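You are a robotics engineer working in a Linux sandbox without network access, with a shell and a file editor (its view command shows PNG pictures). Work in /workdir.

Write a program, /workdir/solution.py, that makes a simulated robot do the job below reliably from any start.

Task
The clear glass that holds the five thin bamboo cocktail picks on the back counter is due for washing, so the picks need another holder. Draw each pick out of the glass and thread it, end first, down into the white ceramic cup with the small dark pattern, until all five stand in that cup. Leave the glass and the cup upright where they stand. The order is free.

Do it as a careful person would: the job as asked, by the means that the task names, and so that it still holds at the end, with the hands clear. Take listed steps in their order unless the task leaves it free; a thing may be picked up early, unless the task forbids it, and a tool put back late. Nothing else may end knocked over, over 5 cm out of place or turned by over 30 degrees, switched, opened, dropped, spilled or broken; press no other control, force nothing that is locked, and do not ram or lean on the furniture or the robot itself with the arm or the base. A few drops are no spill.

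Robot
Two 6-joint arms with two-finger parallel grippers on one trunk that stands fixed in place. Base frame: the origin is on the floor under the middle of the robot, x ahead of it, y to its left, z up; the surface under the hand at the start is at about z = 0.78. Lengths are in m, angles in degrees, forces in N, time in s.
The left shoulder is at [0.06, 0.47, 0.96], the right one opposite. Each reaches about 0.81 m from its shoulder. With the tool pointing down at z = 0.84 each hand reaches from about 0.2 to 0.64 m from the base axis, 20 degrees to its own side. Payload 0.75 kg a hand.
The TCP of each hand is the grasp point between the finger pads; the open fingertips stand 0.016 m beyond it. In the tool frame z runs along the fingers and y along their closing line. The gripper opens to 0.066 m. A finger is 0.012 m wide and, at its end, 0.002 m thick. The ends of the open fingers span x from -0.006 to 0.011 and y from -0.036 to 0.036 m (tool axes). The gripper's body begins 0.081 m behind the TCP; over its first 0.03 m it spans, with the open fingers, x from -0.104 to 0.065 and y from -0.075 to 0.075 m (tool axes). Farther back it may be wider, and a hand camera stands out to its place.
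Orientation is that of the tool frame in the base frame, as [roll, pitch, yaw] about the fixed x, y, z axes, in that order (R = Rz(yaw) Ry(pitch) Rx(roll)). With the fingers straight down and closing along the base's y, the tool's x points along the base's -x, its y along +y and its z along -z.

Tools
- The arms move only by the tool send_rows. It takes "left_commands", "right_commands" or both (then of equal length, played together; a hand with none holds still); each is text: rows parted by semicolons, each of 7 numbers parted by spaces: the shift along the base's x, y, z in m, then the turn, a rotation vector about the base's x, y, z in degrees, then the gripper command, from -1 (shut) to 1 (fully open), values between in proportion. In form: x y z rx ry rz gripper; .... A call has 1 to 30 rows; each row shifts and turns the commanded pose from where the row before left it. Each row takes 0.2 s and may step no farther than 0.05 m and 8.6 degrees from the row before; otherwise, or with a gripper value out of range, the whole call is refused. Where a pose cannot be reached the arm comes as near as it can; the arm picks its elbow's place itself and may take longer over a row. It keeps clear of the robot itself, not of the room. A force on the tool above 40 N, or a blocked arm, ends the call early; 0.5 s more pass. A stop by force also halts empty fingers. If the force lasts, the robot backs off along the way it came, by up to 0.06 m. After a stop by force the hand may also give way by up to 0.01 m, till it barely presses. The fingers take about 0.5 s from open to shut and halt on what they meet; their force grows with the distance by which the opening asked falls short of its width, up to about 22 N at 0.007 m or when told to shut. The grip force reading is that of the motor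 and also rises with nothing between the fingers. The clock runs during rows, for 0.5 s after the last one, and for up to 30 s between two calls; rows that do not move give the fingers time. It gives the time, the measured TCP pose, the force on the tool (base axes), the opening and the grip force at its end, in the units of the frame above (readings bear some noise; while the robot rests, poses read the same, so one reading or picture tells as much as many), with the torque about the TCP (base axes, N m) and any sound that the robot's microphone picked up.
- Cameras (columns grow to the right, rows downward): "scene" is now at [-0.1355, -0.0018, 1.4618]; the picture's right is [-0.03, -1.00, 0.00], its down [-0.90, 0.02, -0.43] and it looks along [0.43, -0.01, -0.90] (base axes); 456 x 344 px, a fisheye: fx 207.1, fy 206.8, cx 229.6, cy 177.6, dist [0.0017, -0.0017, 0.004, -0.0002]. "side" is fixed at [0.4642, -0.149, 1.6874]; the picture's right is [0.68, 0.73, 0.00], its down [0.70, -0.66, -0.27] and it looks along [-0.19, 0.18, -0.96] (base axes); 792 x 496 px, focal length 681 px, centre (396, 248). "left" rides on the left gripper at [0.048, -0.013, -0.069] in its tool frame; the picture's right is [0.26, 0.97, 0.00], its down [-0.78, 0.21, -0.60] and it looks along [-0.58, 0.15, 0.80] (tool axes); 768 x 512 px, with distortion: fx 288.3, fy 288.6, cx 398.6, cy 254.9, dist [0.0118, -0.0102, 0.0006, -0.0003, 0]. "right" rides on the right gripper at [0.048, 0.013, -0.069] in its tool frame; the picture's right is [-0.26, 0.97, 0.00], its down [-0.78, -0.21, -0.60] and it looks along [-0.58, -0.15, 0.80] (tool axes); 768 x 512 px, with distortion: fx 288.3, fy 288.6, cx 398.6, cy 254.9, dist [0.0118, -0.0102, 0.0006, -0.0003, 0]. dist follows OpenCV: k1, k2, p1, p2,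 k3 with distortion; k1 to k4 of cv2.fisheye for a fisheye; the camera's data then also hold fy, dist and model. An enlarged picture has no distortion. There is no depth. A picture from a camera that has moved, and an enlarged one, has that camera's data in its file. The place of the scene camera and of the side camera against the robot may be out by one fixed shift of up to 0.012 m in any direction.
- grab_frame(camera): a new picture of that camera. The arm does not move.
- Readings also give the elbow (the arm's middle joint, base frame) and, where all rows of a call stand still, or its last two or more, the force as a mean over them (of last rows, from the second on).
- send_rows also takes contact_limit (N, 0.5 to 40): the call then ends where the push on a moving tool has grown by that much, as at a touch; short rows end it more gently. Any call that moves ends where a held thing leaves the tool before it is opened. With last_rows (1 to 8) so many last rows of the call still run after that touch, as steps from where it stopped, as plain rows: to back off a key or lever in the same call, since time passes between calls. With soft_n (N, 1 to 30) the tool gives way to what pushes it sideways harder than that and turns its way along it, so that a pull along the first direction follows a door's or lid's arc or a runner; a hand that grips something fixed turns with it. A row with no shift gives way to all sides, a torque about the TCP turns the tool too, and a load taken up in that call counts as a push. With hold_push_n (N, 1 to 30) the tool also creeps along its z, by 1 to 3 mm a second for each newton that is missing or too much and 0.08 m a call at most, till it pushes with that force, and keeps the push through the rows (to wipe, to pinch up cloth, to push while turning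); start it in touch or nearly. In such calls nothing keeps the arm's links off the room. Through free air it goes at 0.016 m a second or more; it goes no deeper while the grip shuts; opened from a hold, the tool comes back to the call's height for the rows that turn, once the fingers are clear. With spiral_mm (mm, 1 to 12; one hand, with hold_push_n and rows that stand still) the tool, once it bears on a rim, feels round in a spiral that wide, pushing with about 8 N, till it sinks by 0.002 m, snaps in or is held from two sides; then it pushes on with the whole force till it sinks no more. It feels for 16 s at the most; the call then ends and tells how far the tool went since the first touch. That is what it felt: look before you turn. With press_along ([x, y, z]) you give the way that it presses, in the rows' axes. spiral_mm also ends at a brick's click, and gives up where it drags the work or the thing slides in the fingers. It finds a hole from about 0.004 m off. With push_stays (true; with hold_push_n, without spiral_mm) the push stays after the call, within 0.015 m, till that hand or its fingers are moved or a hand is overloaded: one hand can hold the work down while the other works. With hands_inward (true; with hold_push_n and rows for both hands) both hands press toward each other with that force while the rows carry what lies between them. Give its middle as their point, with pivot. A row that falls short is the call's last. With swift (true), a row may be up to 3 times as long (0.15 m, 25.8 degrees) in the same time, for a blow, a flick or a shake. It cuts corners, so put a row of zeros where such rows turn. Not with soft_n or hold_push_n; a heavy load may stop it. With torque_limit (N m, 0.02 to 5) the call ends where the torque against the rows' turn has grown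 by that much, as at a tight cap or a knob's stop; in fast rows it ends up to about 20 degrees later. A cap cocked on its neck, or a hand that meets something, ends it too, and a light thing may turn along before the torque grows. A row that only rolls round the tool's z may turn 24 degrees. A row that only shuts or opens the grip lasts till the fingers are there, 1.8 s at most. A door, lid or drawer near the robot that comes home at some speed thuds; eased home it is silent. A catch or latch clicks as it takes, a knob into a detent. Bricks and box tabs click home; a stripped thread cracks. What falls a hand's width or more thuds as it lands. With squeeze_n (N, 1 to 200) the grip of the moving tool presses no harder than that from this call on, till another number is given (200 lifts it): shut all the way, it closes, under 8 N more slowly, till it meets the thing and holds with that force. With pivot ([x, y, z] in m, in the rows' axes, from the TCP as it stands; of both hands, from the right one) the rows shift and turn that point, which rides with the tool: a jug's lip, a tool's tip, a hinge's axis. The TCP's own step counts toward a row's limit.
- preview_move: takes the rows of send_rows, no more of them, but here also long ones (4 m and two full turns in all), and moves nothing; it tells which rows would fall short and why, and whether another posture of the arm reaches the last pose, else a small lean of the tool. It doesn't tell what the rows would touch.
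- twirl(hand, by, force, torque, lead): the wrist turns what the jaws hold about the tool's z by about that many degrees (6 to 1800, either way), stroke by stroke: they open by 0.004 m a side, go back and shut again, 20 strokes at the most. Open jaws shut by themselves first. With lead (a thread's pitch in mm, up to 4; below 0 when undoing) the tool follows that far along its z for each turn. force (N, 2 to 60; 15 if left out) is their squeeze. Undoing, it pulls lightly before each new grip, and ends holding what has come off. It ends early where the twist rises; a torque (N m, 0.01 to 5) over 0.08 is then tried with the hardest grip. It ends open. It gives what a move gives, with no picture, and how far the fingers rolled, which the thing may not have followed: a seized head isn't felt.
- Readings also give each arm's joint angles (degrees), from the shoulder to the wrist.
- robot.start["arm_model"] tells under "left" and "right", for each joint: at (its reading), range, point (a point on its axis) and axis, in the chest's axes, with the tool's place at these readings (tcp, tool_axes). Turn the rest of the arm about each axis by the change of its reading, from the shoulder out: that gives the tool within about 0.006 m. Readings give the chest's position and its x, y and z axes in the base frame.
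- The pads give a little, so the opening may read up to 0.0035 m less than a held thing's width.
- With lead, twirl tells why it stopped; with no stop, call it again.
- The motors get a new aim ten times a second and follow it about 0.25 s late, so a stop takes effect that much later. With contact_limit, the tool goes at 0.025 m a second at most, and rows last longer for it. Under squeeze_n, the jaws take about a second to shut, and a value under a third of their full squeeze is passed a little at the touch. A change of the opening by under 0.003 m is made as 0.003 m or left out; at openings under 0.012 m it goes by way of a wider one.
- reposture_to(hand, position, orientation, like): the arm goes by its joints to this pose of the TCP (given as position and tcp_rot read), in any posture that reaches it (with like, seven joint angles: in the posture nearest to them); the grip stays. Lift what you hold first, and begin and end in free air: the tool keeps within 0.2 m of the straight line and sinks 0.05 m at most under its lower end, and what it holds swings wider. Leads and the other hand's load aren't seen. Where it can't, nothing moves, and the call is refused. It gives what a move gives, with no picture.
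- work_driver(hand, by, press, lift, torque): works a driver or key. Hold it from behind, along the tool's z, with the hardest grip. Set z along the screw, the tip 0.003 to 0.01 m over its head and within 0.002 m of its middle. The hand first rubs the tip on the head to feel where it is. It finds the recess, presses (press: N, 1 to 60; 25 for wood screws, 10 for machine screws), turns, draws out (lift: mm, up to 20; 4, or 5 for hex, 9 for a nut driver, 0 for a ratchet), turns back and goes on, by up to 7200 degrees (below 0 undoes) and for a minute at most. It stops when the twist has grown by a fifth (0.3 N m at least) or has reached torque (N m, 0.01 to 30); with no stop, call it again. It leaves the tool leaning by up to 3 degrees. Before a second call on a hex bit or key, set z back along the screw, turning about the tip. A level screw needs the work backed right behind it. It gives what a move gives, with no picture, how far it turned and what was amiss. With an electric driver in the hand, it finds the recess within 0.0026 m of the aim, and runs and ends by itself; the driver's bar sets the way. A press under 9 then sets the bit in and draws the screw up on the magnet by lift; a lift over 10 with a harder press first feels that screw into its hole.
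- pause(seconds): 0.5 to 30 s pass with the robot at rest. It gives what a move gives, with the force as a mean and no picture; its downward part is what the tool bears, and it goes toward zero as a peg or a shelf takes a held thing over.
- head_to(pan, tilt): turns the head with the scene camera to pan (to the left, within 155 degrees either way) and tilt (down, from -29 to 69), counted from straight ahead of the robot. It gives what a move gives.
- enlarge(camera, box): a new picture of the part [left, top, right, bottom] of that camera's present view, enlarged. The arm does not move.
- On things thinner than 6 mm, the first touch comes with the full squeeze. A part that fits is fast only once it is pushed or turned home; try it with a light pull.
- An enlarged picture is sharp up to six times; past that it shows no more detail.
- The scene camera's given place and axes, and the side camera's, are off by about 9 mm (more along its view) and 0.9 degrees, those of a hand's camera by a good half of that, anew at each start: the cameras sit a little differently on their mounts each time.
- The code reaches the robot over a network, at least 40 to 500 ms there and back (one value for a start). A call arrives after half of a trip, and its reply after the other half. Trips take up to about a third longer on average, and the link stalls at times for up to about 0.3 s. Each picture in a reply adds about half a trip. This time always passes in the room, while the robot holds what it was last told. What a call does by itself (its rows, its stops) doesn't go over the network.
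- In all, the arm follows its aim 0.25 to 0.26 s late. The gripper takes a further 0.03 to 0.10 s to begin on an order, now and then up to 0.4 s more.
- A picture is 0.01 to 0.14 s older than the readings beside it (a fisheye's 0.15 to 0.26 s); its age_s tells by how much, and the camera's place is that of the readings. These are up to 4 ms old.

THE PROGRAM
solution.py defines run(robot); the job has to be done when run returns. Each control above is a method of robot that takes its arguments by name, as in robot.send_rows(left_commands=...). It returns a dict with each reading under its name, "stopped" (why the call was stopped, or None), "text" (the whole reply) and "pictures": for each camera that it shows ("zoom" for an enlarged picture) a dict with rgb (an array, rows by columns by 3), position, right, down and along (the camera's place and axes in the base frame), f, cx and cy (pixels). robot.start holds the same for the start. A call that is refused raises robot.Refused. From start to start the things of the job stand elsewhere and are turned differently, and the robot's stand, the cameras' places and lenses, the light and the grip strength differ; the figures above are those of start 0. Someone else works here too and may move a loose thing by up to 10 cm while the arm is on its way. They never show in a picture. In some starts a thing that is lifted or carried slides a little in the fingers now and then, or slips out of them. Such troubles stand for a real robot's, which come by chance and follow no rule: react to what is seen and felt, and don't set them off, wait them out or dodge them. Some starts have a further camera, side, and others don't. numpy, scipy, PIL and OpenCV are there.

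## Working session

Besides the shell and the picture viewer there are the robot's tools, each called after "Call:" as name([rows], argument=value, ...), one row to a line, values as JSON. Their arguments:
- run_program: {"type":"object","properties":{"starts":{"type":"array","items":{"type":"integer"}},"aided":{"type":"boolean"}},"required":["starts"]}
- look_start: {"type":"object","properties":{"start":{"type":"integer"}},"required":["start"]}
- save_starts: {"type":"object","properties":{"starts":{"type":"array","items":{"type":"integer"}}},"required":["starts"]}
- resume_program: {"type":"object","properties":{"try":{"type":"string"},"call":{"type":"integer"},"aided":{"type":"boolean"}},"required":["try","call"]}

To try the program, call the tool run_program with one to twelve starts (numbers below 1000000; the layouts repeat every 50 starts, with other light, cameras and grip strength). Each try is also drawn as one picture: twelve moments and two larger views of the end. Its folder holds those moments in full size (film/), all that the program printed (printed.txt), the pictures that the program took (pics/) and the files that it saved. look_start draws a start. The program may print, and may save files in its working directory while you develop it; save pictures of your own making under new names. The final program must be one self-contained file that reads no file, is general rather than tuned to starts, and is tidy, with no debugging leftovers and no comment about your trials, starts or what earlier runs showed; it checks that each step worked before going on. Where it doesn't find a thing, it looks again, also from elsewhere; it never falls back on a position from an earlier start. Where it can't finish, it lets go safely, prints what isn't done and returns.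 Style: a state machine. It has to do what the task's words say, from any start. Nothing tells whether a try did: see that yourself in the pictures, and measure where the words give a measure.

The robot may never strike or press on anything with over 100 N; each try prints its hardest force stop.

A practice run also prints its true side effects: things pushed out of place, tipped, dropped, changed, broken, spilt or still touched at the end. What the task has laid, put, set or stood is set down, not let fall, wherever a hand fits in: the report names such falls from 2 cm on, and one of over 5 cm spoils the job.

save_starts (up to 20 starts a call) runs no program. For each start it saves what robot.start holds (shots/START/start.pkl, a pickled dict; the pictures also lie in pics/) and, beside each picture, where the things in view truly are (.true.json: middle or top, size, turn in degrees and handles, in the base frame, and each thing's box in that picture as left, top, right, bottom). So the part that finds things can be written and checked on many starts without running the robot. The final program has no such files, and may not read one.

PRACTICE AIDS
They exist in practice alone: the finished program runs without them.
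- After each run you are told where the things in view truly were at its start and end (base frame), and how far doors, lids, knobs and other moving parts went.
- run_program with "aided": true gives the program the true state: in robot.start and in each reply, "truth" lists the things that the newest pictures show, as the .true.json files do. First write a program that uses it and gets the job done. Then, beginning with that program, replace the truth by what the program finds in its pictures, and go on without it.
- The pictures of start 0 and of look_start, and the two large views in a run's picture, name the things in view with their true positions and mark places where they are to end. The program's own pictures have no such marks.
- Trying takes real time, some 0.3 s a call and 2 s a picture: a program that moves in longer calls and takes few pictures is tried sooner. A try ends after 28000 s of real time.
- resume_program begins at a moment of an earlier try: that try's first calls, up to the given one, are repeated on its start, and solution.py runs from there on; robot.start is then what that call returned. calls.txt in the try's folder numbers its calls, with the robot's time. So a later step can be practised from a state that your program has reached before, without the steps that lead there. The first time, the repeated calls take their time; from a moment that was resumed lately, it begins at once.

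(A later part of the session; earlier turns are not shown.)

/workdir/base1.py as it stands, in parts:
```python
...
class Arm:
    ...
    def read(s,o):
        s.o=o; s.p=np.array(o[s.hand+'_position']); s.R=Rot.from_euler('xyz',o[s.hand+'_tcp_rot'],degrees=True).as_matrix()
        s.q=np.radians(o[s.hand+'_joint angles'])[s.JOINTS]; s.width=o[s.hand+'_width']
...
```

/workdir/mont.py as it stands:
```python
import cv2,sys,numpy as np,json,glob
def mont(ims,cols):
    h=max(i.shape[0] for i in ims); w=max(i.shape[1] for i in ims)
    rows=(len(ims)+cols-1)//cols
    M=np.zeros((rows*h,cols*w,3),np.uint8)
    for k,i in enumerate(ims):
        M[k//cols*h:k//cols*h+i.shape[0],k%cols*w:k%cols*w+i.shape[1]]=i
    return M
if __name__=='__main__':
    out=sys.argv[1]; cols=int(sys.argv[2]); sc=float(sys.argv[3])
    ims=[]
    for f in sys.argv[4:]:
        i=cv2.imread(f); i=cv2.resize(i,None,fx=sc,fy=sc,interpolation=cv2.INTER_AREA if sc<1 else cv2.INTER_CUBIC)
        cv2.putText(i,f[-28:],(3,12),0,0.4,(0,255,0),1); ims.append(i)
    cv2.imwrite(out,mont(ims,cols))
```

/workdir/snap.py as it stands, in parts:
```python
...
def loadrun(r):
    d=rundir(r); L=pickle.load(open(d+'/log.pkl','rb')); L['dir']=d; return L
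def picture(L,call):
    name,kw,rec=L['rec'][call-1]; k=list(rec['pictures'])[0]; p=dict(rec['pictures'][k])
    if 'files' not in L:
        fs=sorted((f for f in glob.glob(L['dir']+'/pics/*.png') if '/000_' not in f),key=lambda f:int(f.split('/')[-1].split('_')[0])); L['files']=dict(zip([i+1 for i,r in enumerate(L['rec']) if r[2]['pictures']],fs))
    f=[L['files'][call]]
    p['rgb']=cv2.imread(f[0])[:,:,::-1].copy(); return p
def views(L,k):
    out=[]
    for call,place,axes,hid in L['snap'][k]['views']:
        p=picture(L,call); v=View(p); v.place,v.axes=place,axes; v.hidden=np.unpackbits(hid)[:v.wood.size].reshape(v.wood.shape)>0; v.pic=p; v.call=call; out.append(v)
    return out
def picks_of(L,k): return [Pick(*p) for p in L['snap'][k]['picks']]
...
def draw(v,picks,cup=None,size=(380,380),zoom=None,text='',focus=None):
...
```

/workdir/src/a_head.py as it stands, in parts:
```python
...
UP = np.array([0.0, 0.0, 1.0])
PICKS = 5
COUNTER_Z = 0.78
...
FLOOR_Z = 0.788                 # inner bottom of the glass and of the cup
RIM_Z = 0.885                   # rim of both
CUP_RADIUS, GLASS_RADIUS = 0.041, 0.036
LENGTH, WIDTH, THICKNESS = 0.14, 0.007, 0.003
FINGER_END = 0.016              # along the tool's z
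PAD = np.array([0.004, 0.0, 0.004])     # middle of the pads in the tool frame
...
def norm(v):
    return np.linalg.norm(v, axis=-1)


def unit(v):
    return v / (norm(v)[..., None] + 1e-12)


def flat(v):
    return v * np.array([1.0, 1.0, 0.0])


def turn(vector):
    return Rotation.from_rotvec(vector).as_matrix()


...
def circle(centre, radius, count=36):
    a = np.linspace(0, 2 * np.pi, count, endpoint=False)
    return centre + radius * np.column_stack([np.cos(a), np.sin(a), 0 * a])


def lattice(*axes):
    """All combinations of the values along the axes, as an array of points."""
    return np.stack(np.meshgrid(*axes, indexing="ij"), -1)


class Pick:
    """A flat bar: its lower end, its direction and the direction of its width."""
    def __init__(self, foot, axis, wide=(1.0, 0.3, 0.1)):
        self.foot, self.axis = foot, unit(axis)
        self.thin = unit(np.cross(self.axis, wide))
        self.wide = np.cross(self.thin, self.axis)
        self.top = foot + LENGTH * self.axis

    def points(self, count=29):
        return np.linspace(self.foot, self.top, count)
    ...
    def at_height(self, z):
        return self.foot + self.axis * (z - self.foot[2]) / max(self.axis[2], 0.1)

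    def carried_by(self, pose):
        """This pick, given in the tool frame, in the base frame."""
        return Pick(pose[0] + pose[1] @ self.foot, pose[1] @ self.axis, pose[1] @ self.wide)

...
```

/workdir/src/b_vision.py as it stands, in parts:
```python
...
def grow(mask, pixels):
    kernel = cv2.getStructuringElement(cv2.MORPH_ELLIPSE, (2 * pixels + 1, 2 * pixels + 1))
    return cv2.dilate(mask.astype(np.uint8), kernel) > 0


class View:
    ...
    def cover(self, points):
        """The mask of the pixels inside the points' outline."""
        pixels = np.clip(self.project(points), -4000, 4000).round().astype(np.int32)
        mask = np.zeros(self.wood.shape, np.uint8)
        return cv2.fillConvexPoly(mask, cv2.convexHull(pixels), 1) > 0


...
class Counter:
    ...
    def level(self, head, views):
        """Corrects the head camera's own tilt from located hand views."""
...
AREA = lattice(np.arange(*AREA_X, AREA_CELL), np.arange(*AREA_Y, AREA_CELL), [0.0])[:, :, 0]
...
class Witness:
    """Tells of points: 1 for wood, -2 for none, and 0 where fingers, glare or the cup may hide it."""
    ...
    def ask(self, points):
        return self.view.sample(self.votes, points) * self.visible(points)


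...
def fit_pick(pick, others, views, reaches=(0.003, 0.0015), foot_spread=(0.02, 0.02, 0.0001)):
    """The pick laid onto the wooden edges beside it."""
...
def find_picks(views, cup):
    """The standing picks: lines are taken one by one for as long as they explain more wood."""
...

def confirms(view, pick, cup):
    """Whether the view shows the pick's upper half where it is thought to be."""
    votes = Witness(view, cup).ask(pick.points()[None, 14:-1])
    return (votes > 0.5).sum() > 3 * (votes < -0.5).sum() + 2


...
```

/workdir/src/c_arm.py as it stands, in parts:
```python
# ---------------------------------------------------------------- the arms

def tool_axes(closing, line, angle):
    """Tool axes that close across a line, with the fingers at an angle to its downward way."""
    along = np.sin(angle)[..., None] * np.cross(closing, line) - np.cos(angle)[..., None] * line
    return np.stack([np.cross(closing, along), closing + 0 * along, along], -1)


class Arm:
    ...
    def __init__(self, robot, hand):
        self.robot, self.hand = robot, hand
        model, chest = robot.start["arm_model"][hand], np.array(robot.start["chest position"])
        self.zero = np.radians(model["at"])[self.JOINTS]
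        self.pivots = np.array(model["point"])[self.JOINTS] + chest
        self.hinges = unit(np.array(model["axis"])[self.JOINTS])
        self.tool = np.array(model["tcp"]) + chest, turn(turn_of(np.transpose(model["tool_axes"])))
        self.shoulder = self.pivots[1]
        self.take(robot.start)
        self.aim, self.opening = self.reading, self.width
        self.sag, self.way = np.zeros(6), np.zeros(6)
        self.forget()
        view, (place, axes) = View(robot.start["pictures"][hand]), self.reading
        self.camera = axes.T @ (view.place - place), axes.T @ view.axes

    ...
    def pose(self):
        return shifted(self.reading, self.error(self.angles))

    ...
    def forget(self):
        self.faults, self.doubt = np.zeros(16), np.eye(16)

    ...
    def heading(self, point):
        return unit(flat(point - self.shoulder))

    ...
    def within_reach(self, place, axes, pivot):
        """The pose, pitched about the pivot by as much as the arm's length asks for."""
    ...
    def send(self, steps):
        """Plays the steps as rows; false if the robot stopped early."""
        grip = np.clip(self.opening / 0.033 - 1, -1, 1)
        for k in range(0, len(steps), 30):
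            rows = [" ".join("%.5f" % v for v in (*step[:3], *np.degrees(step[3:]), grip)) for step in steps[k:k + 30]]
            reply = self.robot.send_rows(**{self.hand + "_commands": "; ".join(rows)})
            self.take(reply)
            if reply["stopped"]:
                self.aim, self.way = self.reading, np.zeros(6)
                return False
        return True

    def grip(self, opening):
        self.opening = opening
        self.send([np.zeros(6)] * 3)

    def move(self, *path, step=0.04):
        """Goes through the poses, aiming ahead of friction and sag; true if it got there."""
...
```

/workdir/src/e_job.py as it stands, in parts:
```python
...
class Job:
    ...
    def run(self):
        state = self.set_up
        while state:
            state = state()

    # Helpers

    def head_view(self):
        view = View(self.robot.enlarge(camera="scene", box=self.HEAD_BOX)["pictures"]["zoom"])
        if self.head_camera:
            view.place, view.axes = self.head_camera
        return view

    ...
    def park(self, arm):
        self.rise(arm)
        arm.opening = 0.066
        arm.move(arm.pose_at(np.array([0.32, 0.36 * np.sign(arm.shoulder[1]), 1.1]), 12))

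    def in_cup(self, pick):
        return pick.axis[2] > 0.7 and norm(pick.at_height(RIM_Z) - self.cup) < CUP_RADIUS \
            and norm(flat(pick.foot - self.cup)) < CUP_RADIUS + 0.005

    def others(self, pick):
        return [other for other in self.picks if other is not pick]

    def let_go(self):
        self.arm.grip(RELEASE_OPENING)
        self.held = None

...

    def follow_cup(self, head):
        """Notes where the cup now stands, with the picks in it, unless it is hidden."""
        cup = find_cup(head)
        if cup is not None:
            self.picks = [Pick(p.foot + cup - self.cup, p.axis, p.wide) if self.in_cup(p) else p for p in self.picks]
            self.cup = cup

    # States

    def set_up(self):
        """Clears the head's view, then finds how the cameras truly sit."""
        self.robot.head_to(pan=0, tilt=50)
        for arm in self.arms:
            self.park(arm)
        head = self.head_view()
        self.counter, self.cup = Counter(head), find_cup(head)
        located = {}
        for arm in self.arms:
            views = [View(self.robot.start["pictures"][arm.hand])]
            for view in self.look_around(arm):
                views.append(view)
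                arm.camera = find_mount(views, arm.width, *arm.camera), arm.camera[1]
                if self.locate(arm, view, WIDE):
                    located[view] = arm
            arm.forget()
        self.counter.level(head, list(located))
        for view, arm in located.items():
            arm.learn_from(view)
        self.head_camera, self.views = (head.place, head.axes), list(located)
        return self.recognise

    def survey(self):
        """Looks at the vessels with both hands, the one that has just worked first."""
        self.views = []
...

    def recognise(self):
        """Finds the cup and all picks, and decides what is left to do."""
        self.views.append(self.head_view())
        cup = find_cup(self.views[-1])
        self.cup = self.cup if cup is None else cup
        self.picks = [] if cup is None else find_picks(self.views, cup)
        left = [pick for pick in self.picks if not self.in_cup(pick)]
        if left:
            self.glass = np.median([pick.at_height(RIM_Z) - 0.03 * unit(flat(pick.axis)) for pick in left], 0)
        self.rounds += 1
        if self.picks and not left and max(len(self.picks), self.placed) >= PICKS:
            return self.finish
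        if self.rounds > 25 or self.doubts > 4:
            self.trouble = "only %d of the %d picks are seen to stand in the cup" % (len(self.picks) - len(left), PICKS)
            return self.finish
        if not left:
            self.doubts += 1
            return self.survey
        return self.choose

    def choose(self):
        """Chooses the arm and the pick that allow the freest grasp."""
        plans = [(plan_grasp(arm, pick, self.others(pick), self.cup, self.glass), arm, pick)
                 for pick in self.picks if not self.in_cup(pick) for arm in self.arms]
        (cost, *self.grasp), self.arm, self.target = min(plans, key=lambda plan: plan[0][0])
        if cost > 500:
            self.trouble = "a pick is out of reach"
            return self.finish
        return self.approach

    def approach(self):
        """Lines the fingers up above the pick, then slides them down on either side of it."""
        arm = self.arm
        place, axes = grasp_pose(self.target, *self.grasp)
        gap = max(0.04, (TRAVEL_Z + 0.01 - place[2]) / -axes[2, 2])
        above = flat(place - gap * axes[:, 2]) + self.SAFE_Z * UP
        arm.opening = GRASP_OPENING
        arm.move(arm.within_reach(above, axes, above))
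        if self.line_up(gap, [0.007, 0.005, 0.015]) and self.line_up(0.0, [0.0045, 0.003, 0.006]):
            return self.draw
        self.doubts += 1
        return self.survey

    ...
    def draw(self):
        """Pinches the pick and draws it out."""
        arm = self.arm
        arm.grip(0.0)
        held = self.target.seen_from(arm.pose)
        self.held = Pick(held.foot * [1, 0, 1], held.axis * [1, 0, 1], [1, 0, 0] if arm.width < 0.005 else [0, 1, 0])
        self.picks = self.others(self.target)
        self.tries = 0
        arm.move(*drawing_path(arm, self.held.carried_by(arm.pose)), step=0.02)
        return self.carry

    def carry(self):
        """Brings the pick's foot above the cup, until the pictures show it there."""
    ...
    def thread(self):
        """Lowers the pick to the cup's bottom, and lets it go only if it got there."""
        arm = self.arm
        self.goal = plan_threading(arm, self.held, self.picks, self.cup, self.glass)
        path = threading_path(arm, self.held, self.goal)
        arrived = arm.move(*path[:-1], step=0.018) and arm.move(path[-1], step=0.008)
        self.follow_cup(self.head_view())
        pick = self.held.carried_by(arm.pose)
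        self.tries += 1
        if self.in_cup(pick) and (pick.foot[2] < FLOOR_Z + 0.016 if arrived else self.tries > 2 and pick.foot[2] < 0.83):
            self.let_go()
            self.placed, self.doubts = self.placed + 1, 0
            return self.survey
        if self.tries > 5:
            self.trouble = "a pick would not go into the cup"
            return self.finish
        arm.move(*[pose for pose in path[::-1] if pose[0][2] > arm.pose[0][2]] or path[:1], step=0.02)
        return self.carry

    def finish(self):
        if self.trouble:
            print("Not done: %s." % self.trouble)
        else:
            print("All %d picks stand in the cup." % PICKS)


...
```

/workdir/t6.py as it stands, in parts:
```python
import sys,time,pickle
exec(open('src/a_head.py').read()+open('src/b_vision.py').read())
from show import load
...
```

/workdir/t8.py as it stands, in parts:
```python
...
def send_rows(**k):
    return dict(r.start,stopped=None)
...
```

```bash
cd /workdir && awk '/#4[0-9] |#5[0-9] |#6[0-9] |#70 /' runs/011_start23/log.txt | sed 's/sag \[[^]]*\]//' | cut -c1-170; echo; awk '/#1[6-9] |#2[0-9] |#3[0-9] /' runs/011_start18/log.txt | sed 's/sag \[[^]]*\]//' | cut -c1-170
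```

```text
   #40 t69 right move True [0.32, -0.36, 1.1] lean 12 err [3.9 0.1 9. ] [ 0.4 -0.7 -0.1]  w 0.0659
   #42 t75 left move True [0.479, 0.023, 1.03] lean 25 err [-3.1 -1.3 -9.5] [0.6 0.3 0.1]  w 0.0181
   #43 t77 left move True [0.479, 0.023, 0.956] lean 23 err [-0.8  1.3 -3.6] [ 0.2  0.2 -0.2]  w 0.0181
   #44 locate left True [0.2] off [12.7 -0.4  8.1] twist [-1.5  1.5  2.1] innov 0.7/0.1
   #45 t80 left move True [0.489, 0.01, 0.919] lean 23 err [ 0.1  1.8 -1.8] [0.2 0.  0.3]  w 0.0181
   #46 locate left False [0.1] off [13.2 -0.6  7.1] twist [-1.5  1.5  2.2] innov 
   #47 grip 0.0 -> 0.0059 32.0
   #48 t85 left move True [0.477, 0.013, 1.074] lean 29 err [ 1.8 -2.9 -5.9] [0.4 0.6 0.2]  w 0.0059
   #49 t87 left move True [0.536, 0.103, 1.075] lean 26 err [ 1.3 -0.5  7.2] [-0.5 -0.3  0.1]  w 0.0059
   #50 locate left True [0.37] off [13.2  2.5 11.7] twist [-1.7  1.3  1.7] innov 0.7/0.1
   #52 t91 left move True [0.512, 0.055, 0.938] lean 19 err [-4.   1.  -0.5] [ 0.2  0.2 -0.7]  w 0.0059
   #53 t93 left move True [0.512, 0.057, 0.923] lean 19 err [-2.5  1.3 -0.9] [ 0.1  0.3 -0.4]  w 0.0059
   #55 grip 0.014 -> 0.0139 0.1
   #56 t97 left move True [0.496, 0.066, 1.03] lean 19 err [ 1.3 -1.3  1.6] [-0.2 -0.5  0.3]  w 0.0139
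   #57 t98 left move True [0.429, 0.049, 1.044] lean 20 err [ 2.3  2.4 -2.4] [ 0.6  0.4 -0. ]  w 0.0659
   #58 locate left True [0.36] off [10.5  0.1 10.5] twist [-1.4  1.5  2. ] innov 0.4/0.1
   #59 t101 left move True [0.485, 0.125, 1.055] lean 10 err [ 0.1 -0.1  4. ] [-0.6 -0.6  0.4]  w 0.0659
   #60 locate left True [0.36] off [11.6  2.3 11. ] twist [-1.5  1.   2. ] innov 0.2/0.1
   #61 t104 left move True [0.32, 0.36, 1.1] lean 12 err [0.  1.5 6.3] [-0.3 -0.8 -0.2]  w 0.0659
   #62 t106 right move True [0.438, -0.083, 1.045] lean 20 err [-2.1 -1.1 -3.4] [-0.2  0.1  0.2]  w 0.0659
   #63 locate right True [0.43] off [ 9.9 -8.2 12.1] twist [-0.2  0.6  3. ] innov 0.2/0.1
   #64 t109 right move True [0.468, 0.004, 1.035] lean 27 err [-1.4 -0.8 -3.5] [-0.2  0.2  0.2]  w 0.0659
   #65 locate right True [0.42] off [10.1 -6.4 11.1] twist [-0.5  0.3  3. ] innov 0.3/0.1
   #66 t113 right move True [0.32, -0.36, 1.1] lean 12 err [ 5.   0.8 10.9] [ 0.  -0.6 -0.4]  w 0.0659
   #68 t118 left move True [0.44, 0.025, 1.03] lean 30 err [-2.9 -2.9 -3.6] [ 0.5 -1.1 -0.2]  w 0.0176
   #69 t120 left move True [0.44, 0.025, 0.956] lean 30 err [-1.4 -2.6 -0.4] [-0.2 -0.7  0. ]  w 0.0176
   #70 locate left True [0.41] off [10.9 -0.4  6.7] twist [-1.8  1.   2.3] innov 1.5/0.4

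   #16 t36 left move True [0.404, -0.075, 1.03] lean 32 err [-3.7 -1.8 -9.8] [ 0.4  0.7 -0.5]  w 0.0182
   #17 t38 left move True [0.404, -0.075, 0.956] lean 32 err [-4.1  0.4 -4. ] [ 0.2  0.3 -0.1]  w 0.0182
   #18 locate left True [0.46] off [20.8 -4.2  5.7] twist [-0.7  1.3 -1. ] innov 3.0/0.2
   #19 t41 left move True [0.404, -0.075, 0.956] lean 32 err [-1.7  1.  -2.3] [ 0.2  0.2 -0.4]  w 0.0182
   #20 locate left True [0.46] off [20.9 -4.5  5.9] twist [-0.8  1.2 -1. ] innov 0.4/0.0
   #21 t44 left move True [0.416, -0.094, 0.918] lean 32 err [-1.1  1.1 -1. ] [ 0. -0. -0.]  w 0.0182
   #22 locate left True [0.44] off [21.3 -5.1  5.2] twist [-0.7  1.3 -0.9] innov 0.4/0.1
   #23 grip 0.0 -> 0.002 23.4
   #24 t50 left move True [0.411, -0.088, 1.073] lean 39 err [ 1.7 -2.3 -6.8] [0.7 0.6 0.4]  w 0.002
   #25 t51 left move True [0.362, -0.038, 1.077] lean 22 err [ 1.5 -0.2  7.1] [-0.7 -0.7  0.6]  w 0.002
   #26 locate left True [0.53] off [17.4 -2.9  8. ] twist [-0.8  1.4 -1.9] innov 1.5/0.3
   #28 t56 left move True [0.364, -0.041, 0.938] lean 19 err [-0.1  3.5 -0.2] [ 0.  -0.1  0.3]  w 0.002
   #29 t58 left move True [0.363, -0.04, 0.923] lean 19 err [0.5 1.4 0.6] [-0. -0. -0.]  w 0.002
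   #31 grip 0.014 -> 0.0139 0.0
   #32 t63 left move True [0.355, -0.025, 1.03] lean 19 err [ 0.1 -0.9 -1. ] [-0.2 -0.1 -0.3]  w 0.0139
   #33 t64 left move True [0.403, -0.05, 1.033] lean 24 err [-1.7  0.5  1.6] [-0.1  0.   0.1]  w 0.0653
   #34 locate left True [0.52] off [18.9 -4.2  6.7] twist [-0.8  1.3 -1.7] innov 1.7/0.3
   #35 t67 left move True [0.339, 0.027, 1.048] lean 10 err [ 0.7 -0.9  1.6] [-0.  -0.1  0.1]  w 0.0653
   #36 locate left True [0.41] off [18.2 -2.6  6.9] twist [-1.   1.6 -1.6] innov 1.4/0.2
   #37 t71 left move True [0.32, 0.36, 1.1] lean 12 err [ 1.5  1.5 11.7] [-0.2 -1.1  0.1]  w 0.0653
   #38 t74 right move True [0.389, -0.183, 1.037] lean 20 err [-0.1 -0.1 -1.4] [-0.2  0.4  0. ]  w 0.066
   #39 locate right True [0.42] off [18.8 -7.6  6.4] twist [-2.  -3.2  1.4] innov 1.4/0.1
```

```bash
cd /workdir && cat > t18.py <<'EOF'
from snap import *
L=loadrun('011_start23')
ims=[]
for k in (5,6):
    for v in views(L,k): ims.append(draw(v,picks_of(L,k),L['snap'][k]['cup'],(450,450),text='%d #%d'%(k,v.call)))
for c in (41,51):
    im=picture(L,c)['rgb'][:,:,::-1]; ims.append(cv2.resize(im[100:325,130:355],(450,450),interpolation=cv2.INTER_CUBIC))
cv2.imwrite('v/a.png',mont(ims,2))
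for c in (45,47,48): print(L['rec'][c-1][2]['text'][:700]); print(L['rec'][c-1][1])
EOF
python3 t18.py | cut -c1-900
```

```text
time: 79.6
left_position: [0.4755, 0.0126, 0.9099]
left_tcp_rot: [-176.9, 22.6, 138.2]
left_wrist_force: [-16.3, 17.6, 0.5]
left_torque: [0.36, 0.27, -0.03]
left_width: 0.0181
left_finger_force: 0.0
left_joint angles: [47.4, 41.9, 0.0, 57.5, 1.1, 57.8, 4.6]
left_elbow: [0.226, 0.2899, 1.1429]
right_position: [0.3129, -0.3481, 1.0931]
right_tcp_rot: [-179.4, 13.4, -160.2]
right_wrist_force: [6.3, 3.6, 1.6]
right_torque: [0.1, -0.11, -0.03]
right_width: 0.0659
right_finger_force: 0.0
right_joint angles: [27.4, -23.2, 0.0, 107.9, -2.3, 82.2, 7.7]
right_elbow: [0.004, -0.499, 1.259]
left joints allow a turn about the tool's z of: [180.0, -170.0]
chest position: [0.0, 0.0001, 0.9601]
chest axes: 
{'left_commands': '0.00244 -0.00292 -0.00880 -0.09364 0.02871 -0.02048 -0.45455; 0.00277 -0.00342 -0.00740 -0.25445 0.04462 0.35707 -0.45455; 0.00219 -0.00309 -0.00899 -0.00333 0.00197 -0.02474 -0.45455; 0.00219 -0.00308 -0.00899 -0.00346 0.00182 -0.02272 -0.45455; 0.00000 0.00000 0.00000 0.00000 0.00000 0.00000 -0.45455'}
time: 81.6
left_position: [0.4756, 0.0104, 0.9105]
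left_tcp_rot: [-176.3, 22.8, 138.5]
left_wrist_force: [-8.0, 8.6, 1.8]
left_mean force: [-11.91, 12.96, 0.6]
left_torque: [0.2, 0.31, 0.0]
left_width: 0.0059
left_finger_force: 32.0
left_joint angles: [47.4, 42.2, 0.0, 57.0, 1.6, 57.8, 4.5]
left_elbow: [0.2259, 0.2892, 1.142]
right_position: [0.3127, -0.3482, 1.0931]
right_tcp_rot: [-179.4, 13.4, -160.2]
right_wrist_force: [6.2, 3.3, 0.5]
right_mean force: [6.29, 3.45, 1.75]
right_torque: [0.07, -0.12, -0.02]
right_width: 0.0659
right_finger_force: 0.1
right_joint angles: [27.4, -23.3, 0.0, 107.9, -2.3, 82.2, 7.7]
right_elbow: [0.0031, -0.499, 1.2591]
left joints allow a turn about the tool'
{'left_commands': '0.00000 0.00000 0.00000 0.00000 0.00000 0.00000 -1.00000; 0.00000 0.00000 0.00000 0.00000 0.00000 0.00000 -1.00000; 0.00000 0.00000 0.00000 0.00000 0.00000 0.00000 -1.00000'}
time: 84.8
left_position: [0.4663, 0.0108, 1.0572]
left_tcp_rot: [-175.4, 28.1, 139.4]
left_wrist_force: [0.5, 0.6, -8.5]
left_torque: [-0.33, -0.32, 0.02]
left_width: 0.0059
left_finger_force: 32.2
left_joint angles: [48.2, 36.3, 0.0, 41.0, 1.1, 74.4, 6.3]
left_elbow: [0.2102, 0.302, 1.1669]
right_position: [0.3125, -0.3483, 1.093]
right_tcp_rot: [-179.4, 13.4, -160.2]
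right_wrist_force: [5.0, 3.2, 1.0]
right_torque: [0.05, -0.11, -0.03]
right_width: 0.0659
right_finger_force: 0.1
right_joint angles: [27.4, -23.3, 0.0, 107.9, -2.3, 82.2, 7.7]
right_elbow: [0.0031, -0.499, 1.2591]
left joints allow a turn about the tool's z of: [180.0, -160.0]
chest position: [0.0, 0.0001, 0.9601]
chest axes
{'left_commands': '-0.00266 -0.00539 0.03280 -1.64534 -0.98018 -0.06382 -1.00000; -0.00124 -0.00151 0.01215 -0.00786 -0.00387 0.07898 -1.00000; -0.00039 0.00026 0.01294 0.00015 -0.00275 0.08188 -1.00000; -0.00041 0.00027 0.01293 -0.00230 -0.00023 0.08615 -1.00000; -0.00042 0.00028 0.01292 -0.00504 0.00272 0.09117 -1.00000; 0.00016 -0.00037 -0.00839 1.44440 1.32194 0.10766 -1.00000; -0.00446 0.00462 0.02644 -1.34394 -1.19934 -0.00364 -1.00000; -0.00174 0.00161 0.01279 -0.75156 -0.66141 0.00372 -1.00000; -0.00173 0.00161 0.01271 -0.75290 -0.65990 0.00618 -1.00000; -0.00173 0.00161 0.01271 -0.75338 -0.65944 0.00917 -1.00000; -0.00012 -0.00017 0.02050 -1.61537 -1.43564 0.00605 -1.00000; -0.00184 0.00175 0.01267 -0.75600 -0.65657 0.01401 -1.00000; 0.00000 0.00000 0.00000 0.00000 0.00000 0.00000 -1.00000'}
```

View /workdir/v/a.png

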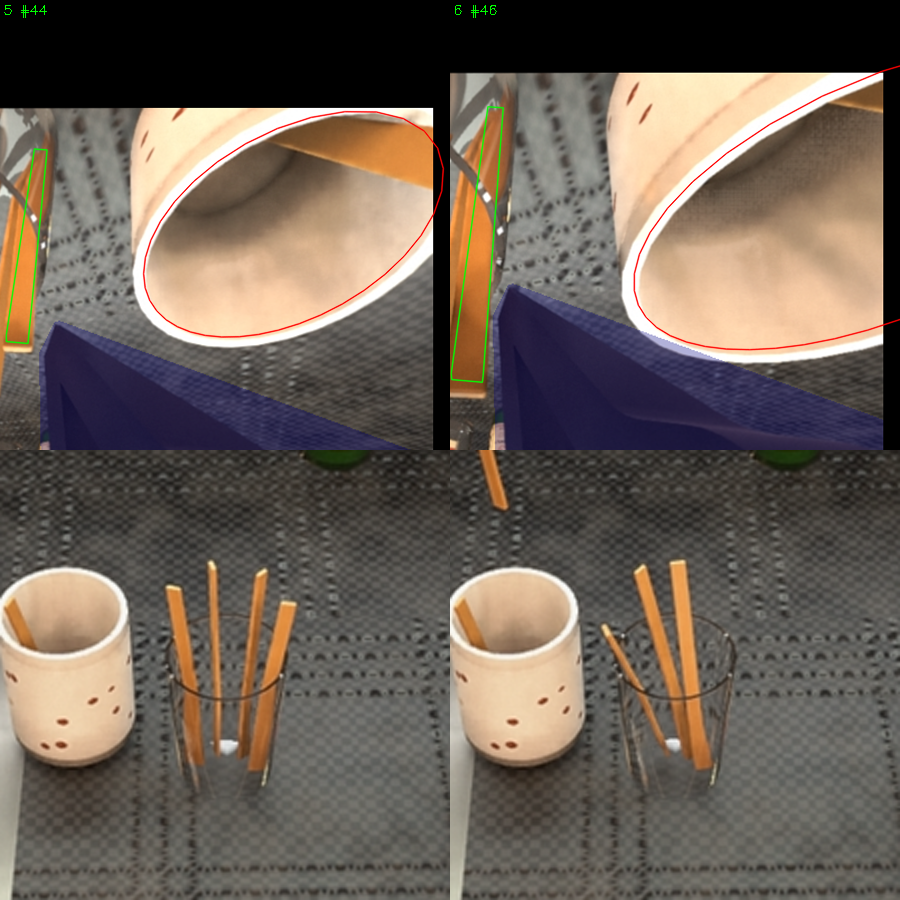

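```bash
cd /workdir && cat > mkreplay.py <<'EOF'
# python3 mkreplay.py RUN first last : solution.py that repeats the calls first..last row by row with truth probes
from snap import *
L=loadrun(sys.argv[1]); a,b=int(sys.argv[2]),int(sys.argv[3]); chunk=int(sys.argv[4])
calls=[]
for name,kw,rec in L['rec'][a-1:b]:
    if name!='send_rows': continue
    k=list(kw)[0]; rows=kw[k].split(';')
    calls+=[{k:';'.join(rows[i:i+chunk])} for i in range(0,len(rows),chunk)]
open('solution.py','w').write('''
import numpy as np
CALLS=%r
def probe(robot,tag):
    r=robot.enlarge(camera="scene",box=[165,105,295,235]); T=r["truth"]
    print(tag,[(t["name"][:2],np.round(np.array(t["centre"])*1000).astype(int).tolist(),t.get("tilt")) for t in T if t["name"] in("bamboo pick","water glass")])
def run(robot):
    probe(robot,"start")
    for i,c in enumerate(CALLS[:%d]):
        r=robot.send_rows(**c); h=list(c)[0].split("_")[0]; robot.grab_frame(camera=h); probe(robot,str(i)+str(r[h+"_position"]))
'''%(calls,int(sys.argv[5])))
EOF
python3 mkreplay.py 011_start23 47 48 3 4; sed -n 44,50p runs/011_start23/calls.txt | cut -c1-100
```

```text
44 77.5 s grab_frame
45 79.6 s send_rows
46 79.8 s grab_frame
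47 81.6 s send_rows
48 84.8 s send_rows
49 86.6 s send_rows
50 86.7 s grab_frame
```

Call:
resume_program(try="011_start23", call=46, aided=true)

```text
start 23: the program ran to its end; ended at 86 s after 13 calls; force stops 0; side effects: pick4 is still touched; picture: runs/012_start23/film.png
truly, at the start (base frame, m): bamboo pick middle [0.449, 0.01, 0.858], turned 116.0 degrees; patterned cup middle [0.5, 0.088, 0.832], turned -92.0 degrees; bamboo pick middle [0.471, 0.01, 0.858], turned 65.0 degrees; bamboo pick middle [0.485, -0.007, 0.858], turned 13.0 degrees; bamboo pick middle [0.48, -0.029, 0.858], turned -38.0 degrees; bamboo pick middle [0.46, -0.039, 0.858], turned -90.0 degrees; garnish jar middle [0.46, -0.218, 0.842], turned 60.0 degrees; water glass middle [0.46, -0.013, 0.833], turned -90.0 degrees; garnish jar middle [0.47, -0.345, 0.837], turned 80.0 degrees; syrup squeeze bottle middle [0.6, -0.282, 0.897], turned -90.0 degrees; garnish jar middle [0.48, -0.424, 0.835], turned -90.0 degrees; chopping board middle [0.47, 0.42, 0.786], turned -89.0 degrees
truly, at the end (base frame, m): bamboo pick middle [0.481, 0.104, 0.856], turned 147.0 degrees; patterned cup middle [0.5, 0.088, 0.832], turned -92.0 degrees; bamboo pick middle [0.464, 0.006, 0.963], turned 54.0 degrees; bamboo pick middle [0.47, 0.009, 0.856], turned 19.0 degrees; bamboo pick middle [0.484, -0.007, 0.856], turned -39.0 degrees; bamboo pick middle [0.482, -0.022, 0.855], turned -90.0 degrees; water glass middle [0.461, -0.012, 0.833], turned -90.0 degrees; garnish jar middle [0.46, -0.218, 0.842], turned 60.0 degrees; garnish jar middle [0.47, -0.345, 0.837], turned 80.0 degrees; garnish jar middle [0.48, -0.424, 0.835], turned -90.0 degrees; garnish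 jar middle [0.472, -0.516, 0.83], turned 120.0 degrees; syrup squeeze bottle middle [0.6, -0.282, 0.897], turned -90.0 degrees; herb liqueur bottle middle [0.8, -0.112, 0.888], turned -103.0 degrees; rocks glass middle [0.69, 0.305, 0.824], turned -90.0 degrees; garnish jar middle [0.66, -0.424, 0.88], turned 160.0 degrees; garnish jar middle [0.46, -0.634, 0.822], turned 140.0 degrees
start [('ba', [481, 104, 856], 13), ('ba', [471, 10, 858], 7), ('ba', [485, -7, 858], 7), ('ba', [480, -29, 858], 7), ('ba', [460, -39, 858], 8), ('wa', [460, -13, 833], 0)]
0[0.4756, 0.0105, 0.9103] [('ba', [481, 104, 856], 13), ('ba', [471, 9, 858], 6), ('ba', [482, 1, 858], 8), ('ba', [484, -7, 856], 16), ('ba', [482, -22, 855], 18), ('wa', [461, -12, 833], 0)]
1[0.4732, 0.0048, 0.9416] [('ba', [481, 104, 856], 13), ('ba', [468, 4, 890], 6), ('ba', [470, 9, 856], 16), ('ba', [484, -7, 856], 16), ('ba', [482, -22, 855], 18), ('wa', [461, -12, 833], 0)]
2[0.4734, 0.0041, 0.9831] [('ba', [481, 104, 856], 13), ('ba', [469, 3, 931], 6), ('ba', [470, 9, 856], 16), ('ba', [484, -7, 856], 16), ('ba', [482, -22, 855], 18), ('wa', [461, -12, 833], 0)]
3[0.468, 0.0085, 1.0144] [('ba', [481, 104, 856], 13), ('ba', [464, 6, 963], 7), ('ba', [470, 9, 856], 16), ('ba', [484, -7, 856], 16), ('ba', [482, -22, 855], 18), ('wa', [461, -12, 833], 0)]
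```

```bash
cd /workdir && cat > solution.py <<'EOF'
import numpy as np
def probe(robot,tag):
    r=robot.enlarge(camera="scene",box=[165,105,295,235]); T=r["truth"]
    print(tag,[(t["name"][:2],np.round(np.array(t["centre"])*1000).astype(int).tolist(),t.get("tilt")) for t in T if t["name"] in("bamboo pick","water glass")])
def run(robot):
    z="0 0 0 0 0 0 -1"
    r=robot.send_rows(left_commands=";".join([z]*3),squeeze_n=6); probe(robot,"t%s w%s f%s"%(r["time"],r["left_width"],r["left_finger_force"]))
    r=robot.send_rows(left_commands="-0.00266 -0.00539 0.03280 -1.64534 -0.98018 -0.06382 -1; 0 0 0.02 0 0 0 -1"); probe(robot,"t%s w%s f%s"%(r["time"],r["left_width"],r["left_finger_force"]))
EOF
```

```text
(no output)
```

Call:
resume_program(try="011_start23", call=46, aided=true)

```text
start 23: the program ran to its end; ended at 83 s after 4 calls; force stops 0; side effects: pick4 is still touched; picture: runs/013_start23/film.png
truly, at the start (base frame, m): bamboo pick middle [0.449, 0.01, 0.858], turned 116.0 degrees; patterned cup middle [0.5, 0.088, 0.832], turned -92.0 degrees; bamboo pick middle [0.471, 0.01, 0.858], turned 65.0 degrees; bamboo pick middle [0.485, -0.007, 0.858], turned 13.0 degrees; bamboo pick middle [0.48, -0.029, 0.858], turned -38.0 degrees; bamboo pick middle [0.46, -0.039, 0.858], turned -90.0 degrees; garnish jar middle [0.46, -0.218, 0.842], turned 60.0 degrees; water glass middle [0.46, -0.013, 0.833], turned -90.0 degrees; garnish jar middle [0.47, -0.345, 0.837], turned 80.0 degrees; syrup squeeze bottle middle [0.6, -0.282, 0.897], turned -90.0 degrees; garnish jar middle [0.48, -0.424, 0.835], turned -90.0 degrees; chopping board middle [0.47, 0.42, 0.786], turned -89.0 degrees
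truly, at the end (base frame, m): bamboo pick middle [0.481, 0.104, 0.856], turned 147.0 degrees; patterned cup middle [0.5, 0.088, 0.832], turned -92.0 degrees; bamboo pick middle [0.469, 0.006, 0.887], turned 54.0 degrees; bamboo pick middle [0.485, -0.007, 0.858], turned 13.0 degrees; bamboo pick middle [0.48, -0.029, 0.858], turned -38.0 degrees; bamboo pick middle [0.46, -0.039, 0.858], turned -90.0 degrees; water glass middle [0.46, -0.013, 0.833], turned -90.0 degrees; garnish jar middle [0.46, -0.218, 0.842], turned 60.0 degrees; garnish jar middle [0.47, -0.345, 0.837], turned 80.0 degrees; garnish jar middle [0.48, -0.424, 0.835], turned -90.0 degrees; syrup squeeze bottle middle [0.6, -0.282, 0.897], turned -90.0 degrees; garnish jar middle [0.472, -0.516, 0.83], turned 120.0 degrees; herb liqueur bottle middle [0.8, -0.112, 0.888], turned -103.0 degrees; rocks glass middle [0.69, 0.305, 0.824], turned -90.0 degrees; garnish jar middle [0.66, -0.424, 0.88], turned 160.0 degrees; gin bottle middle [0.82, -0.226, 0.908], turned -86.0 degrees
t81.8 w0.0064 f8.0 [('ba', [481, 104, 856], 13), ('ba', [471, 10, 858], 6), ('ba', [485, -7, 858], 7), ('ba', [480, -29, 858], 7), ('ba', [460, -39, 858], 8), ('wa', [460, -13, 833], 0)]
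t83.0 w0.0064 f7.9 [('ba', [481, 104, 856], 13), ('ba', [469, 6, 887], 6), ('ba', [485, -7, 858], 7), ('ba', [480, -29, 858], 7), ('ba', [460, -39, 858], 8), ('wa', [460, -13, 833], 0)]
```

```bash
cd /workdir && rm -rf src_v2 && cp -r src src_v2 && python3 - <<'EOF'
def sub(p,a,b):
    s=open(p).read(); assert s.count(a)==1,(p,a,s.count(a)); open(p,'w').write(s.replace(a,b))
# ---- arm: squeeze
p='src/c_arm.py'
sub(p,"self.aim, self.opening = self.reading, self.width","self.aim, self.opening, self.squeeze = self.reading, self.width, FIRM")
sub(p,'''self.robot.send_rows(**{self.hand + "_commands": "; ".join(rows)})''','''self.robot.send_rows(squeeze_n=self.squeeze, **{self.hand + "_commands": "; ".join(rows)})''')
sub(p,'''# ---------------------------------------------------------------- the arms

''','''# ---------------------------------------------------------------- the arms

GENTLE, FIRM = 6, 200           # limits of the squeeze, N


''')
# ---- head: lying picks
p='src/a_head.py'
sub(p,'''        self.top = foot + LENGTH * self.axis
''','''        self.top = foot + LENGTH * self.axis
        self.stands = self.axis[2] > 0.75
''')
sub(p,'''    def carried_by(self, pose):''','''    def reversed(self):
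        return Pick(self.top, -self.axis, self.wide)

    def carried_by(self, pose):''')
# ---- vision: strays
p='src/b_vision.py'
sub(p,'''def confirms(view, pick, cup):''','''def find_fallen(views, cup, known):
    """A pick that lies or leans anywhere, found in the wood that the known ones leave, or None."""
    witnesses = [Witness(view, cup) for view in views]
    for witness in witnesses:
        for pick in known:
            witness.votes[grow(witness.view.cover(pick.corners()), 4)] = 0
    layers = AREA[::2, ::2] + np.arange(COUNTER_Z + THICKNESS / 2, RIM_Z + 0.04, 0.004)[:, None, None, None] * UP
    points = np.vstack([layer[sum(w.ask(layer) for w in witnesses) > 1.5] for layer in layers])
    if len(points) < 20:
        return None
    starts, ends = points[np.random.default_rng(0).integers(len(points), size=(2, 3000))]
    axes = unit(ends - starts) * np.where(ends[:, 2:] < starts[:, 2:], -1, 1)
    lines = starts[:, None] + axes[:, None] * np.arange(-LENGTH, LENGTH, 0.002)[:, None]
    votes = np.where(lines[..., 2] > COUNTER_Z - 0.002, sum(w.ask(lines) for w in witnesses), -2)
    score = sliding_window_view(votes, 70, axis=1).mean(2) * (norm(ends - starts) > 0.03)[:, None]
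    best, first = np.unravel_index(score.argmax(), score.shape)
    if score.max() < 1.2:
        return None
    pick = Pick(lines[best, first], axes[best], np.cross(UP, axes[best]) + 1e-6)
    return fit_pick(pick, known, views, foot_spread=(0.005, 0.005, 0.005))


def confirms(view, pick, cup):''')
EOF
cat > src/d_plan.py <<'EOF'
# ---------------------------------------------------------------- planning

GRASP_OPENING, RELEASE_OPENING = 0.018, 0.014
RELEASE_Z = FLOOR_Z + 0.005     # of a pick's foot
TRAVEL_Z = 0.946                # what travels stays above the picks' tops


def clearance(places, axes, points, opening):
    """The least distance from the gripper, with the gap between its fingers, to points and counter."""
    x, y, z = np.moveaxis((points - places[:, None]) @ axes, -1, 0)
    back = np.maximum(FINGER_END - z, 0)
    fingers = np.max([z - FINGER_END, x - 0.010 - 0.2 * back, -x - 0.001 - 0.15 * back,
                      0.92 * (np.abs(y) - opening / 2 - 0.002 - 0.42 * back)], 0)
    body = np.max([z + 0.081, x - 0.065, -x - 0.104, np.abs(y) - 0.075], 0)
    camera = np.sqrt((x - 0.055) ** 2 + np.maximum(np.abs(y) - 0.013, 0) ** 2 + (z + 0.078) ** 2) - 0.028
    gaps = np.min([fingers, body - 0.005, camera - 0.003], 0).min(1)
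    return np.minimum(gaps, underside(places, axes) - COUNTER_Z - 0.005)


def underside(places, axes):
    """The height of the lowest corner of the gripper's body."""
    corners = lattice([-0.104, 0.075], [-0.075, 0.075], [-0.078]).reshape(-1, 3)
    return places[:, 2] + (axes[:, 2] @ corners.T).min(1)


def obstacles(picks, cup, glass):
    """Points on the picks and on the walls of both vessels."""
    walls = [circle(centre - depth * UP, radius - taper * depth, 24)
             for centre, radius, taper in ((cup, CUP_RADIUS - 0.002, 0), (glass, GLASS_RADIUS - 0.002, 0.08))
             for depth in (0.002, 0.025, 0.05, 0.075, 0.1)]
    return np.vstack(walls + [pick.points(36)[12 * pick.stands:] for pick in picks])


def crowding(gap):
    """The cost of a small or missing gap."""
    return np.maximum(0.009 - gap, 0) * 700 + np.maximum(0.003 - gap, 0) * 3000


def awkwardness(arm, places, axes):
    """The cost of a stretched arm, of a hand turned out of the arm's plane, and of a low one."""
    stretch = arm.stretch(places, axes)
    yaw = np.degrees(np.arccos(np.clip((axes[..., 1] * np.cross(UP, arm.heading(places))).sum(-1), -1, 1)))
    unfit = (stretch > arm.REACH) | (yaw > 140) | (axes[..., 2, 2] > 0.2)
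    low = np.clip(0.93 - underside(places, axes), 0, 0.03)
    return np.maximum(stretch - 0.565, 0) * 100 + np.minimum(yaw / 30, (yaw / 30) ** 2) + low * 200 + 1000 * unfit


def on_counter(pick):
    return pick.top[2] < COUNTER_Z + 0.012


def grasp_pose(pick, axes, depth):
    """The pose with the pick between the pads, drawn off the wall that it leans on, or with the fingertips on the counter."""
    outward = unit(flat(pick.axis)) * pick.stands
    line = unit(pick.axis + outward * max(0.07 - 0.22 * norm(flat(pick.axis)), 0))
    closing = unit(axes[..., 1] - (axes[..., 1] @ line)[..., None] * line)
    axes = turn(np.cross(axes[..., 1], closing)) @ axes
    place = pick.top - np.multiply.outer(depth, pick.axis) - 0.002 * closing * (closing @ outward)[..., None] - axes @ PAD
    tips = place + axes @ [PAD[0], 0, FINGER_END]
    sunk = np.maximum(COUNTER_Z - 0.001 - tips[..., 2:], 0)
    return place + axes[..., 2] * sunk / np.minimum(axes[..., 2:, 2], -0.3), axes


def plan_grasp(arm, pick, others, cup, glass):
    """The cheapest way for the arm to take the pick: cost, tool axes and depth below its top."""
    depths = [0.014, 0.009, 0.004] if pick.stands else [0.014, 0.024, 0.034]
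    angles = np.arange(5, 60 if pick.stands else 100, 4)
    spin, angle, depth = lattice(np.radians(np.arange(0, 360, 10)), np.radians(angles), depths).reshape(-1, 3).T
    closing = np.outer(np.cos(spin), pick.thin) + np.outer(np.sin(spin), pick.wide)
    places, axes = grasp_pose(pick, tool_axes(closing, pick.axis, angle), depth)
    needed = 4 + np.degrees(np.arcsin(np.clip((norm(flat(cup - arm.shoulder)) - 0.565) / arm.WRIST, 0, 1)))
    cost = awkwardness(arm, places, axes) + np.abs(0.014 - depth) * 500
    cost += np.abs(np.degrees(angle) - max(needed, 18)) / 8 + max(needed - 25, 0) / 4
    cost += 100 * np.abs(closing[:, 2]) if on_counter(pick) else 2 * np.sin(2 * spin) ** 2 + 3 * np.sin(spin) ** 2
    cost += 1000 * (underside(places, axes) < COUNTER_Z + 0.012) + 1000 * (axes[:, 2, 2] > -0.3)
    best = np.argsort(cost)[:400]
    cost[best] += crowding(clearance(places[best], axes[best], obstacles(others, cup, glass), GRASP_OPENING))
    best = best[cost[best].argmin()]
    return cost[best], axes[best], depth[best]


def drawing_path(arm, pick):
    """Poses that take the held pick off the rim and straight out of the glass, or up from where it lies."""
    place, axes = arm.pose
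    if not pick.stands:
        return [arm.within_reach(p, axes, p) for p in np.linspace(place, flat(place) + (TRAVEL_Z + 0.13) * UP, 7)[1:]]
    first = 0.025 * pick.axis - 0.007 * unit(flat(pick.axis))
    onward = UP + flat(pick.axis) * (0.6 if pick.axis[2] < 0.96 else -0.2)
    path = []
    for rise in np.linspace(0, TRAVEL_Z - pick.foot[2] - first[2], 6):
        lifted = Pick(pick.foot + first + rise * onward, pick.axis)
        path.append(arm.within_reach(place + first + rise * onward, axes, gate(lifted)))
    return path


def gate(pick):
    """Where the pick passes the rims' height, or its foot once that is higher."""
    return pick.at_height(max(RIM_Z, pick.foot[2]))


def plan_threading(arm, held, others, cup, glass):
    """The pose in which the held pick stands on a free side of the cup, leaning outward."""
    bearing, yaw = np.radians(lattice(np.arange(0, 360, 10), np.arange(-180, 180, 10)).reshape(-1, 2).T)
    outward = np.column_stack([np.cos(bearing), np.sin(bearing), 0 * bearing])
    feet = flat(cup) + 0.015 * outward + RELEASE_Z * UP
    lines = unit(cup + 0.025 * outward - feet)
    closing = unit(np.cross(lines, turn(yaw[:, None] * UP) @ arm.heading(cup)))
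    gripped = unit(np.array([0, 1, 0]) - held.axis[1] * held.axis)
    axes = tool_axes(closing, lines, 0 * yaw) @ tool_axes(gripped, held.axis, np.zeros(())).T
    places = feet - axes @ held.foot
    cost = awkwardness(arm, places, axes)
    for other in others:
        gaps = norm(np.cross(other.points()[:, None] - feet, lines))
        cost += crowding(gaps.min(0) - 0.005) * 0.5 + np.maximum(0.05 - gaps[-1], 0) * 60
    best = np.argsort(cost)[:400]
    cost[best] += crowding(clearance(places[best], axes[best], obstacles(others, cup, glass), RELEASE_OPENING) - 0.003)
    best = best[cost[best].argmin()]
    return places[best], axes[best]


def threading_path(arm, held, goal):
    """Poses that lead the held pick's foot down through the cup's middle and then out to the goal."""
    stood = held.carried_by(goal)
    path = []
    for z in np.r_[np.linspace(TRAVEL_Z, RELEASE_Z + 0.05, 5), RELEASE_Z + 0.015, RELEASE_Z]:
        inward = np.interp(z - RELEASE_Z, [0.015, 0.05], [0, 0.012])
        foot = stood.at_height(z) - inward * unit(flat(stood.axis))
        path.append(arm.within_reach(goal[0] + foot - stood.foot, goal[1], gate(Pick(foot, stood.axis))))
    return path


EOF
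python3 - <<'EOF'
def sub(p,a,b):
    s=open(p).read(); assert s.count(a)==1,(p,a,s.count(a)); open(p,'w').write(s.replace(a,b))
p='/workdir/src/e_job.py'
sub(p,'''        while state:
            state = state()
''','''        while state:
            try:
                state = state()
            except self.robot.Refused as refusal:
                state = self.finish if self.trouble else self.give_up
                self.trouble = "the robot refused a call (%s)" % refusal
''')
sub(p,"return pick.axis[2] > 0.7 and norm(","return pick.stands and norm(")
sub(p,"return [other for other in self.picks if other is not pick]","return [other for other in self.picks if other is not pick and other.top is not pick.foot]")
sub(p,'''            arm.forget()
        self.counter.level(head, list(located))
''','''            arm.forget()
        if len(set(located.values())) < 2 and self.doubts < 2:
            self.doubts += 1
            return self.set_up
        if not located:
            self.trouble = "the hands' cameras could not be matched with the head's, so no pick was moved"
            return self.give_up
        self.counter.level(head, list(located))
''')
sub(p,'''        self.head_camera, self.views = (head.place, head.axes), list(located)
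''','''        self.head_camera, self.views, self.doubts = (head.place, head.axes), list(located), 0
''')
s=open(p).read(); a=s.index("    def recognise(self):"); b=s.index("    def approach(self):")
s=s[:a]+'''    def recognise(self):
        """Finds the cup and all picks, and decides what is left to do."""
        self.views.append(self.head_view())
        cup = next((cup for cup in map(find_cup, self.views[::-1]) if cup is not None), None)
        self.cup = self.cup if cup is None else cup
        self.picks = [] if cup is None else find_picks(self.views, cup)
        self.follow_glass()
        while self.picks and len(self.picks) < PICKS:
            fallen = find_fallen(self.views, cup, self.picks)
            if fallen is None:
                break
            self.picks.append(fallen)
        done = sum(map(self.in_cup, self.picks))
        self.rounds += 1
        if 0 < done == len(self.picks) and max(done, self.placed) >= PICKS:
            return self.finish
        if self.rounds > 25 or self.doubts > 5:
            self.trouble = "only %d of the %d picks are seen to stand in the cup" % (done, PICKS)
            return self.give_up
        return self.choose

    def choose(self):
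        """Chooses the arm and the pick that allow the freest grasp, or looks again if there is none."""
        left = [pick for pick in self.picks if not self.in_cup(pick)]
        left += [pick.reversed() for pick in left if pick.axis[2] < 0.2]
        plans = [(plan_grasp(arm, pick, self.others(pick), self.cup, self.glass), arm, pick)
                 for pick in left for arm in self.arms if self.glass is not None]
        plans = [plan for plan in plans if plan[0][0] < 80]
        if not plans:
            self.doubts += 1
            return self.survey
        (_, *self.grasp), self.arm, self.target = min(plans, key=lambda plan: plan[0][0])
        return self.approach

'''+s[b:]
a=s.index("    def finish(self):"); b=s.index("def run(robot):")
s=s[:a]+'''    def give_up(self):
        """Stands a held pick back in the glass and takes the hands away."""
        if self.held:
            goal = plan_threading(self.arm, self.held, self.picks, self.glass, self.cup)
            self.arm.move(*threading_path(self.arm, self.held, goal), step=0.015)
            self.let_go()
        for arm in self.arms:
            self.park(arm)
        return self.finish

    def finish(self):
        if self.trouble:
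            print("Not done: %s." % self.trouble)
        else:
            print("All %d picks stand in the cup." % PICKS)


'''+s[b:]
open(p,'w').write(s)
sub(p,'''        if self.tries > 5:
            self.trouble = "a pick would not go into the cup"
            return self.finish
        arm.move(*[pose for pose in path[::-1] if pose[0][2] > arm.pose[0][2]] or path[:1], step=0.02)
        return self.carry
''','''        arm.move(*[pose for pose in path[::-1] if pose[0][2] > arm.pose[0][2]] or path[:1], step=0.02)
        if self.tries > 5:
            self.trouble = "a pick would not go into the cup; %d of the %d are in it" % (self.placed, PICKS)
            return self.give_up
        return self.carry
''')
sub(p,'''        arm.grip(0.0)
        held =''','''        arm.squeeze = FIRM if on_counter(self.target) else GENTLE
        arm.grip(0.0)
        held =''')
sub(p,'''carried_by(arm.pose)), step=0.02)
        return self.carry
''','''carried_by(arm.pose)), step=0.02)
        arm.squeeze = FIRM
        return self.carry
''')
sub(p,'''    # States
''','''    def follow_glass(self):
        """Notes where the clear glass stands, from the picks that lean on its rim."""
        centres = [pick.at_height(RIM_Z) - 0.03 * unit(flat(pick.axis))
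                   for pick in self.picks if pick.stands and not self.in_cup(pick)]
        if centres:
            centre = np.median(centres, 0)
            if self.glass is None or (norm(centres - centre) < 0.015).sum() > 1:
                self.glass = centre

    # States
''')
EOF
./build.sh
```

```text
1093 clean.py
```

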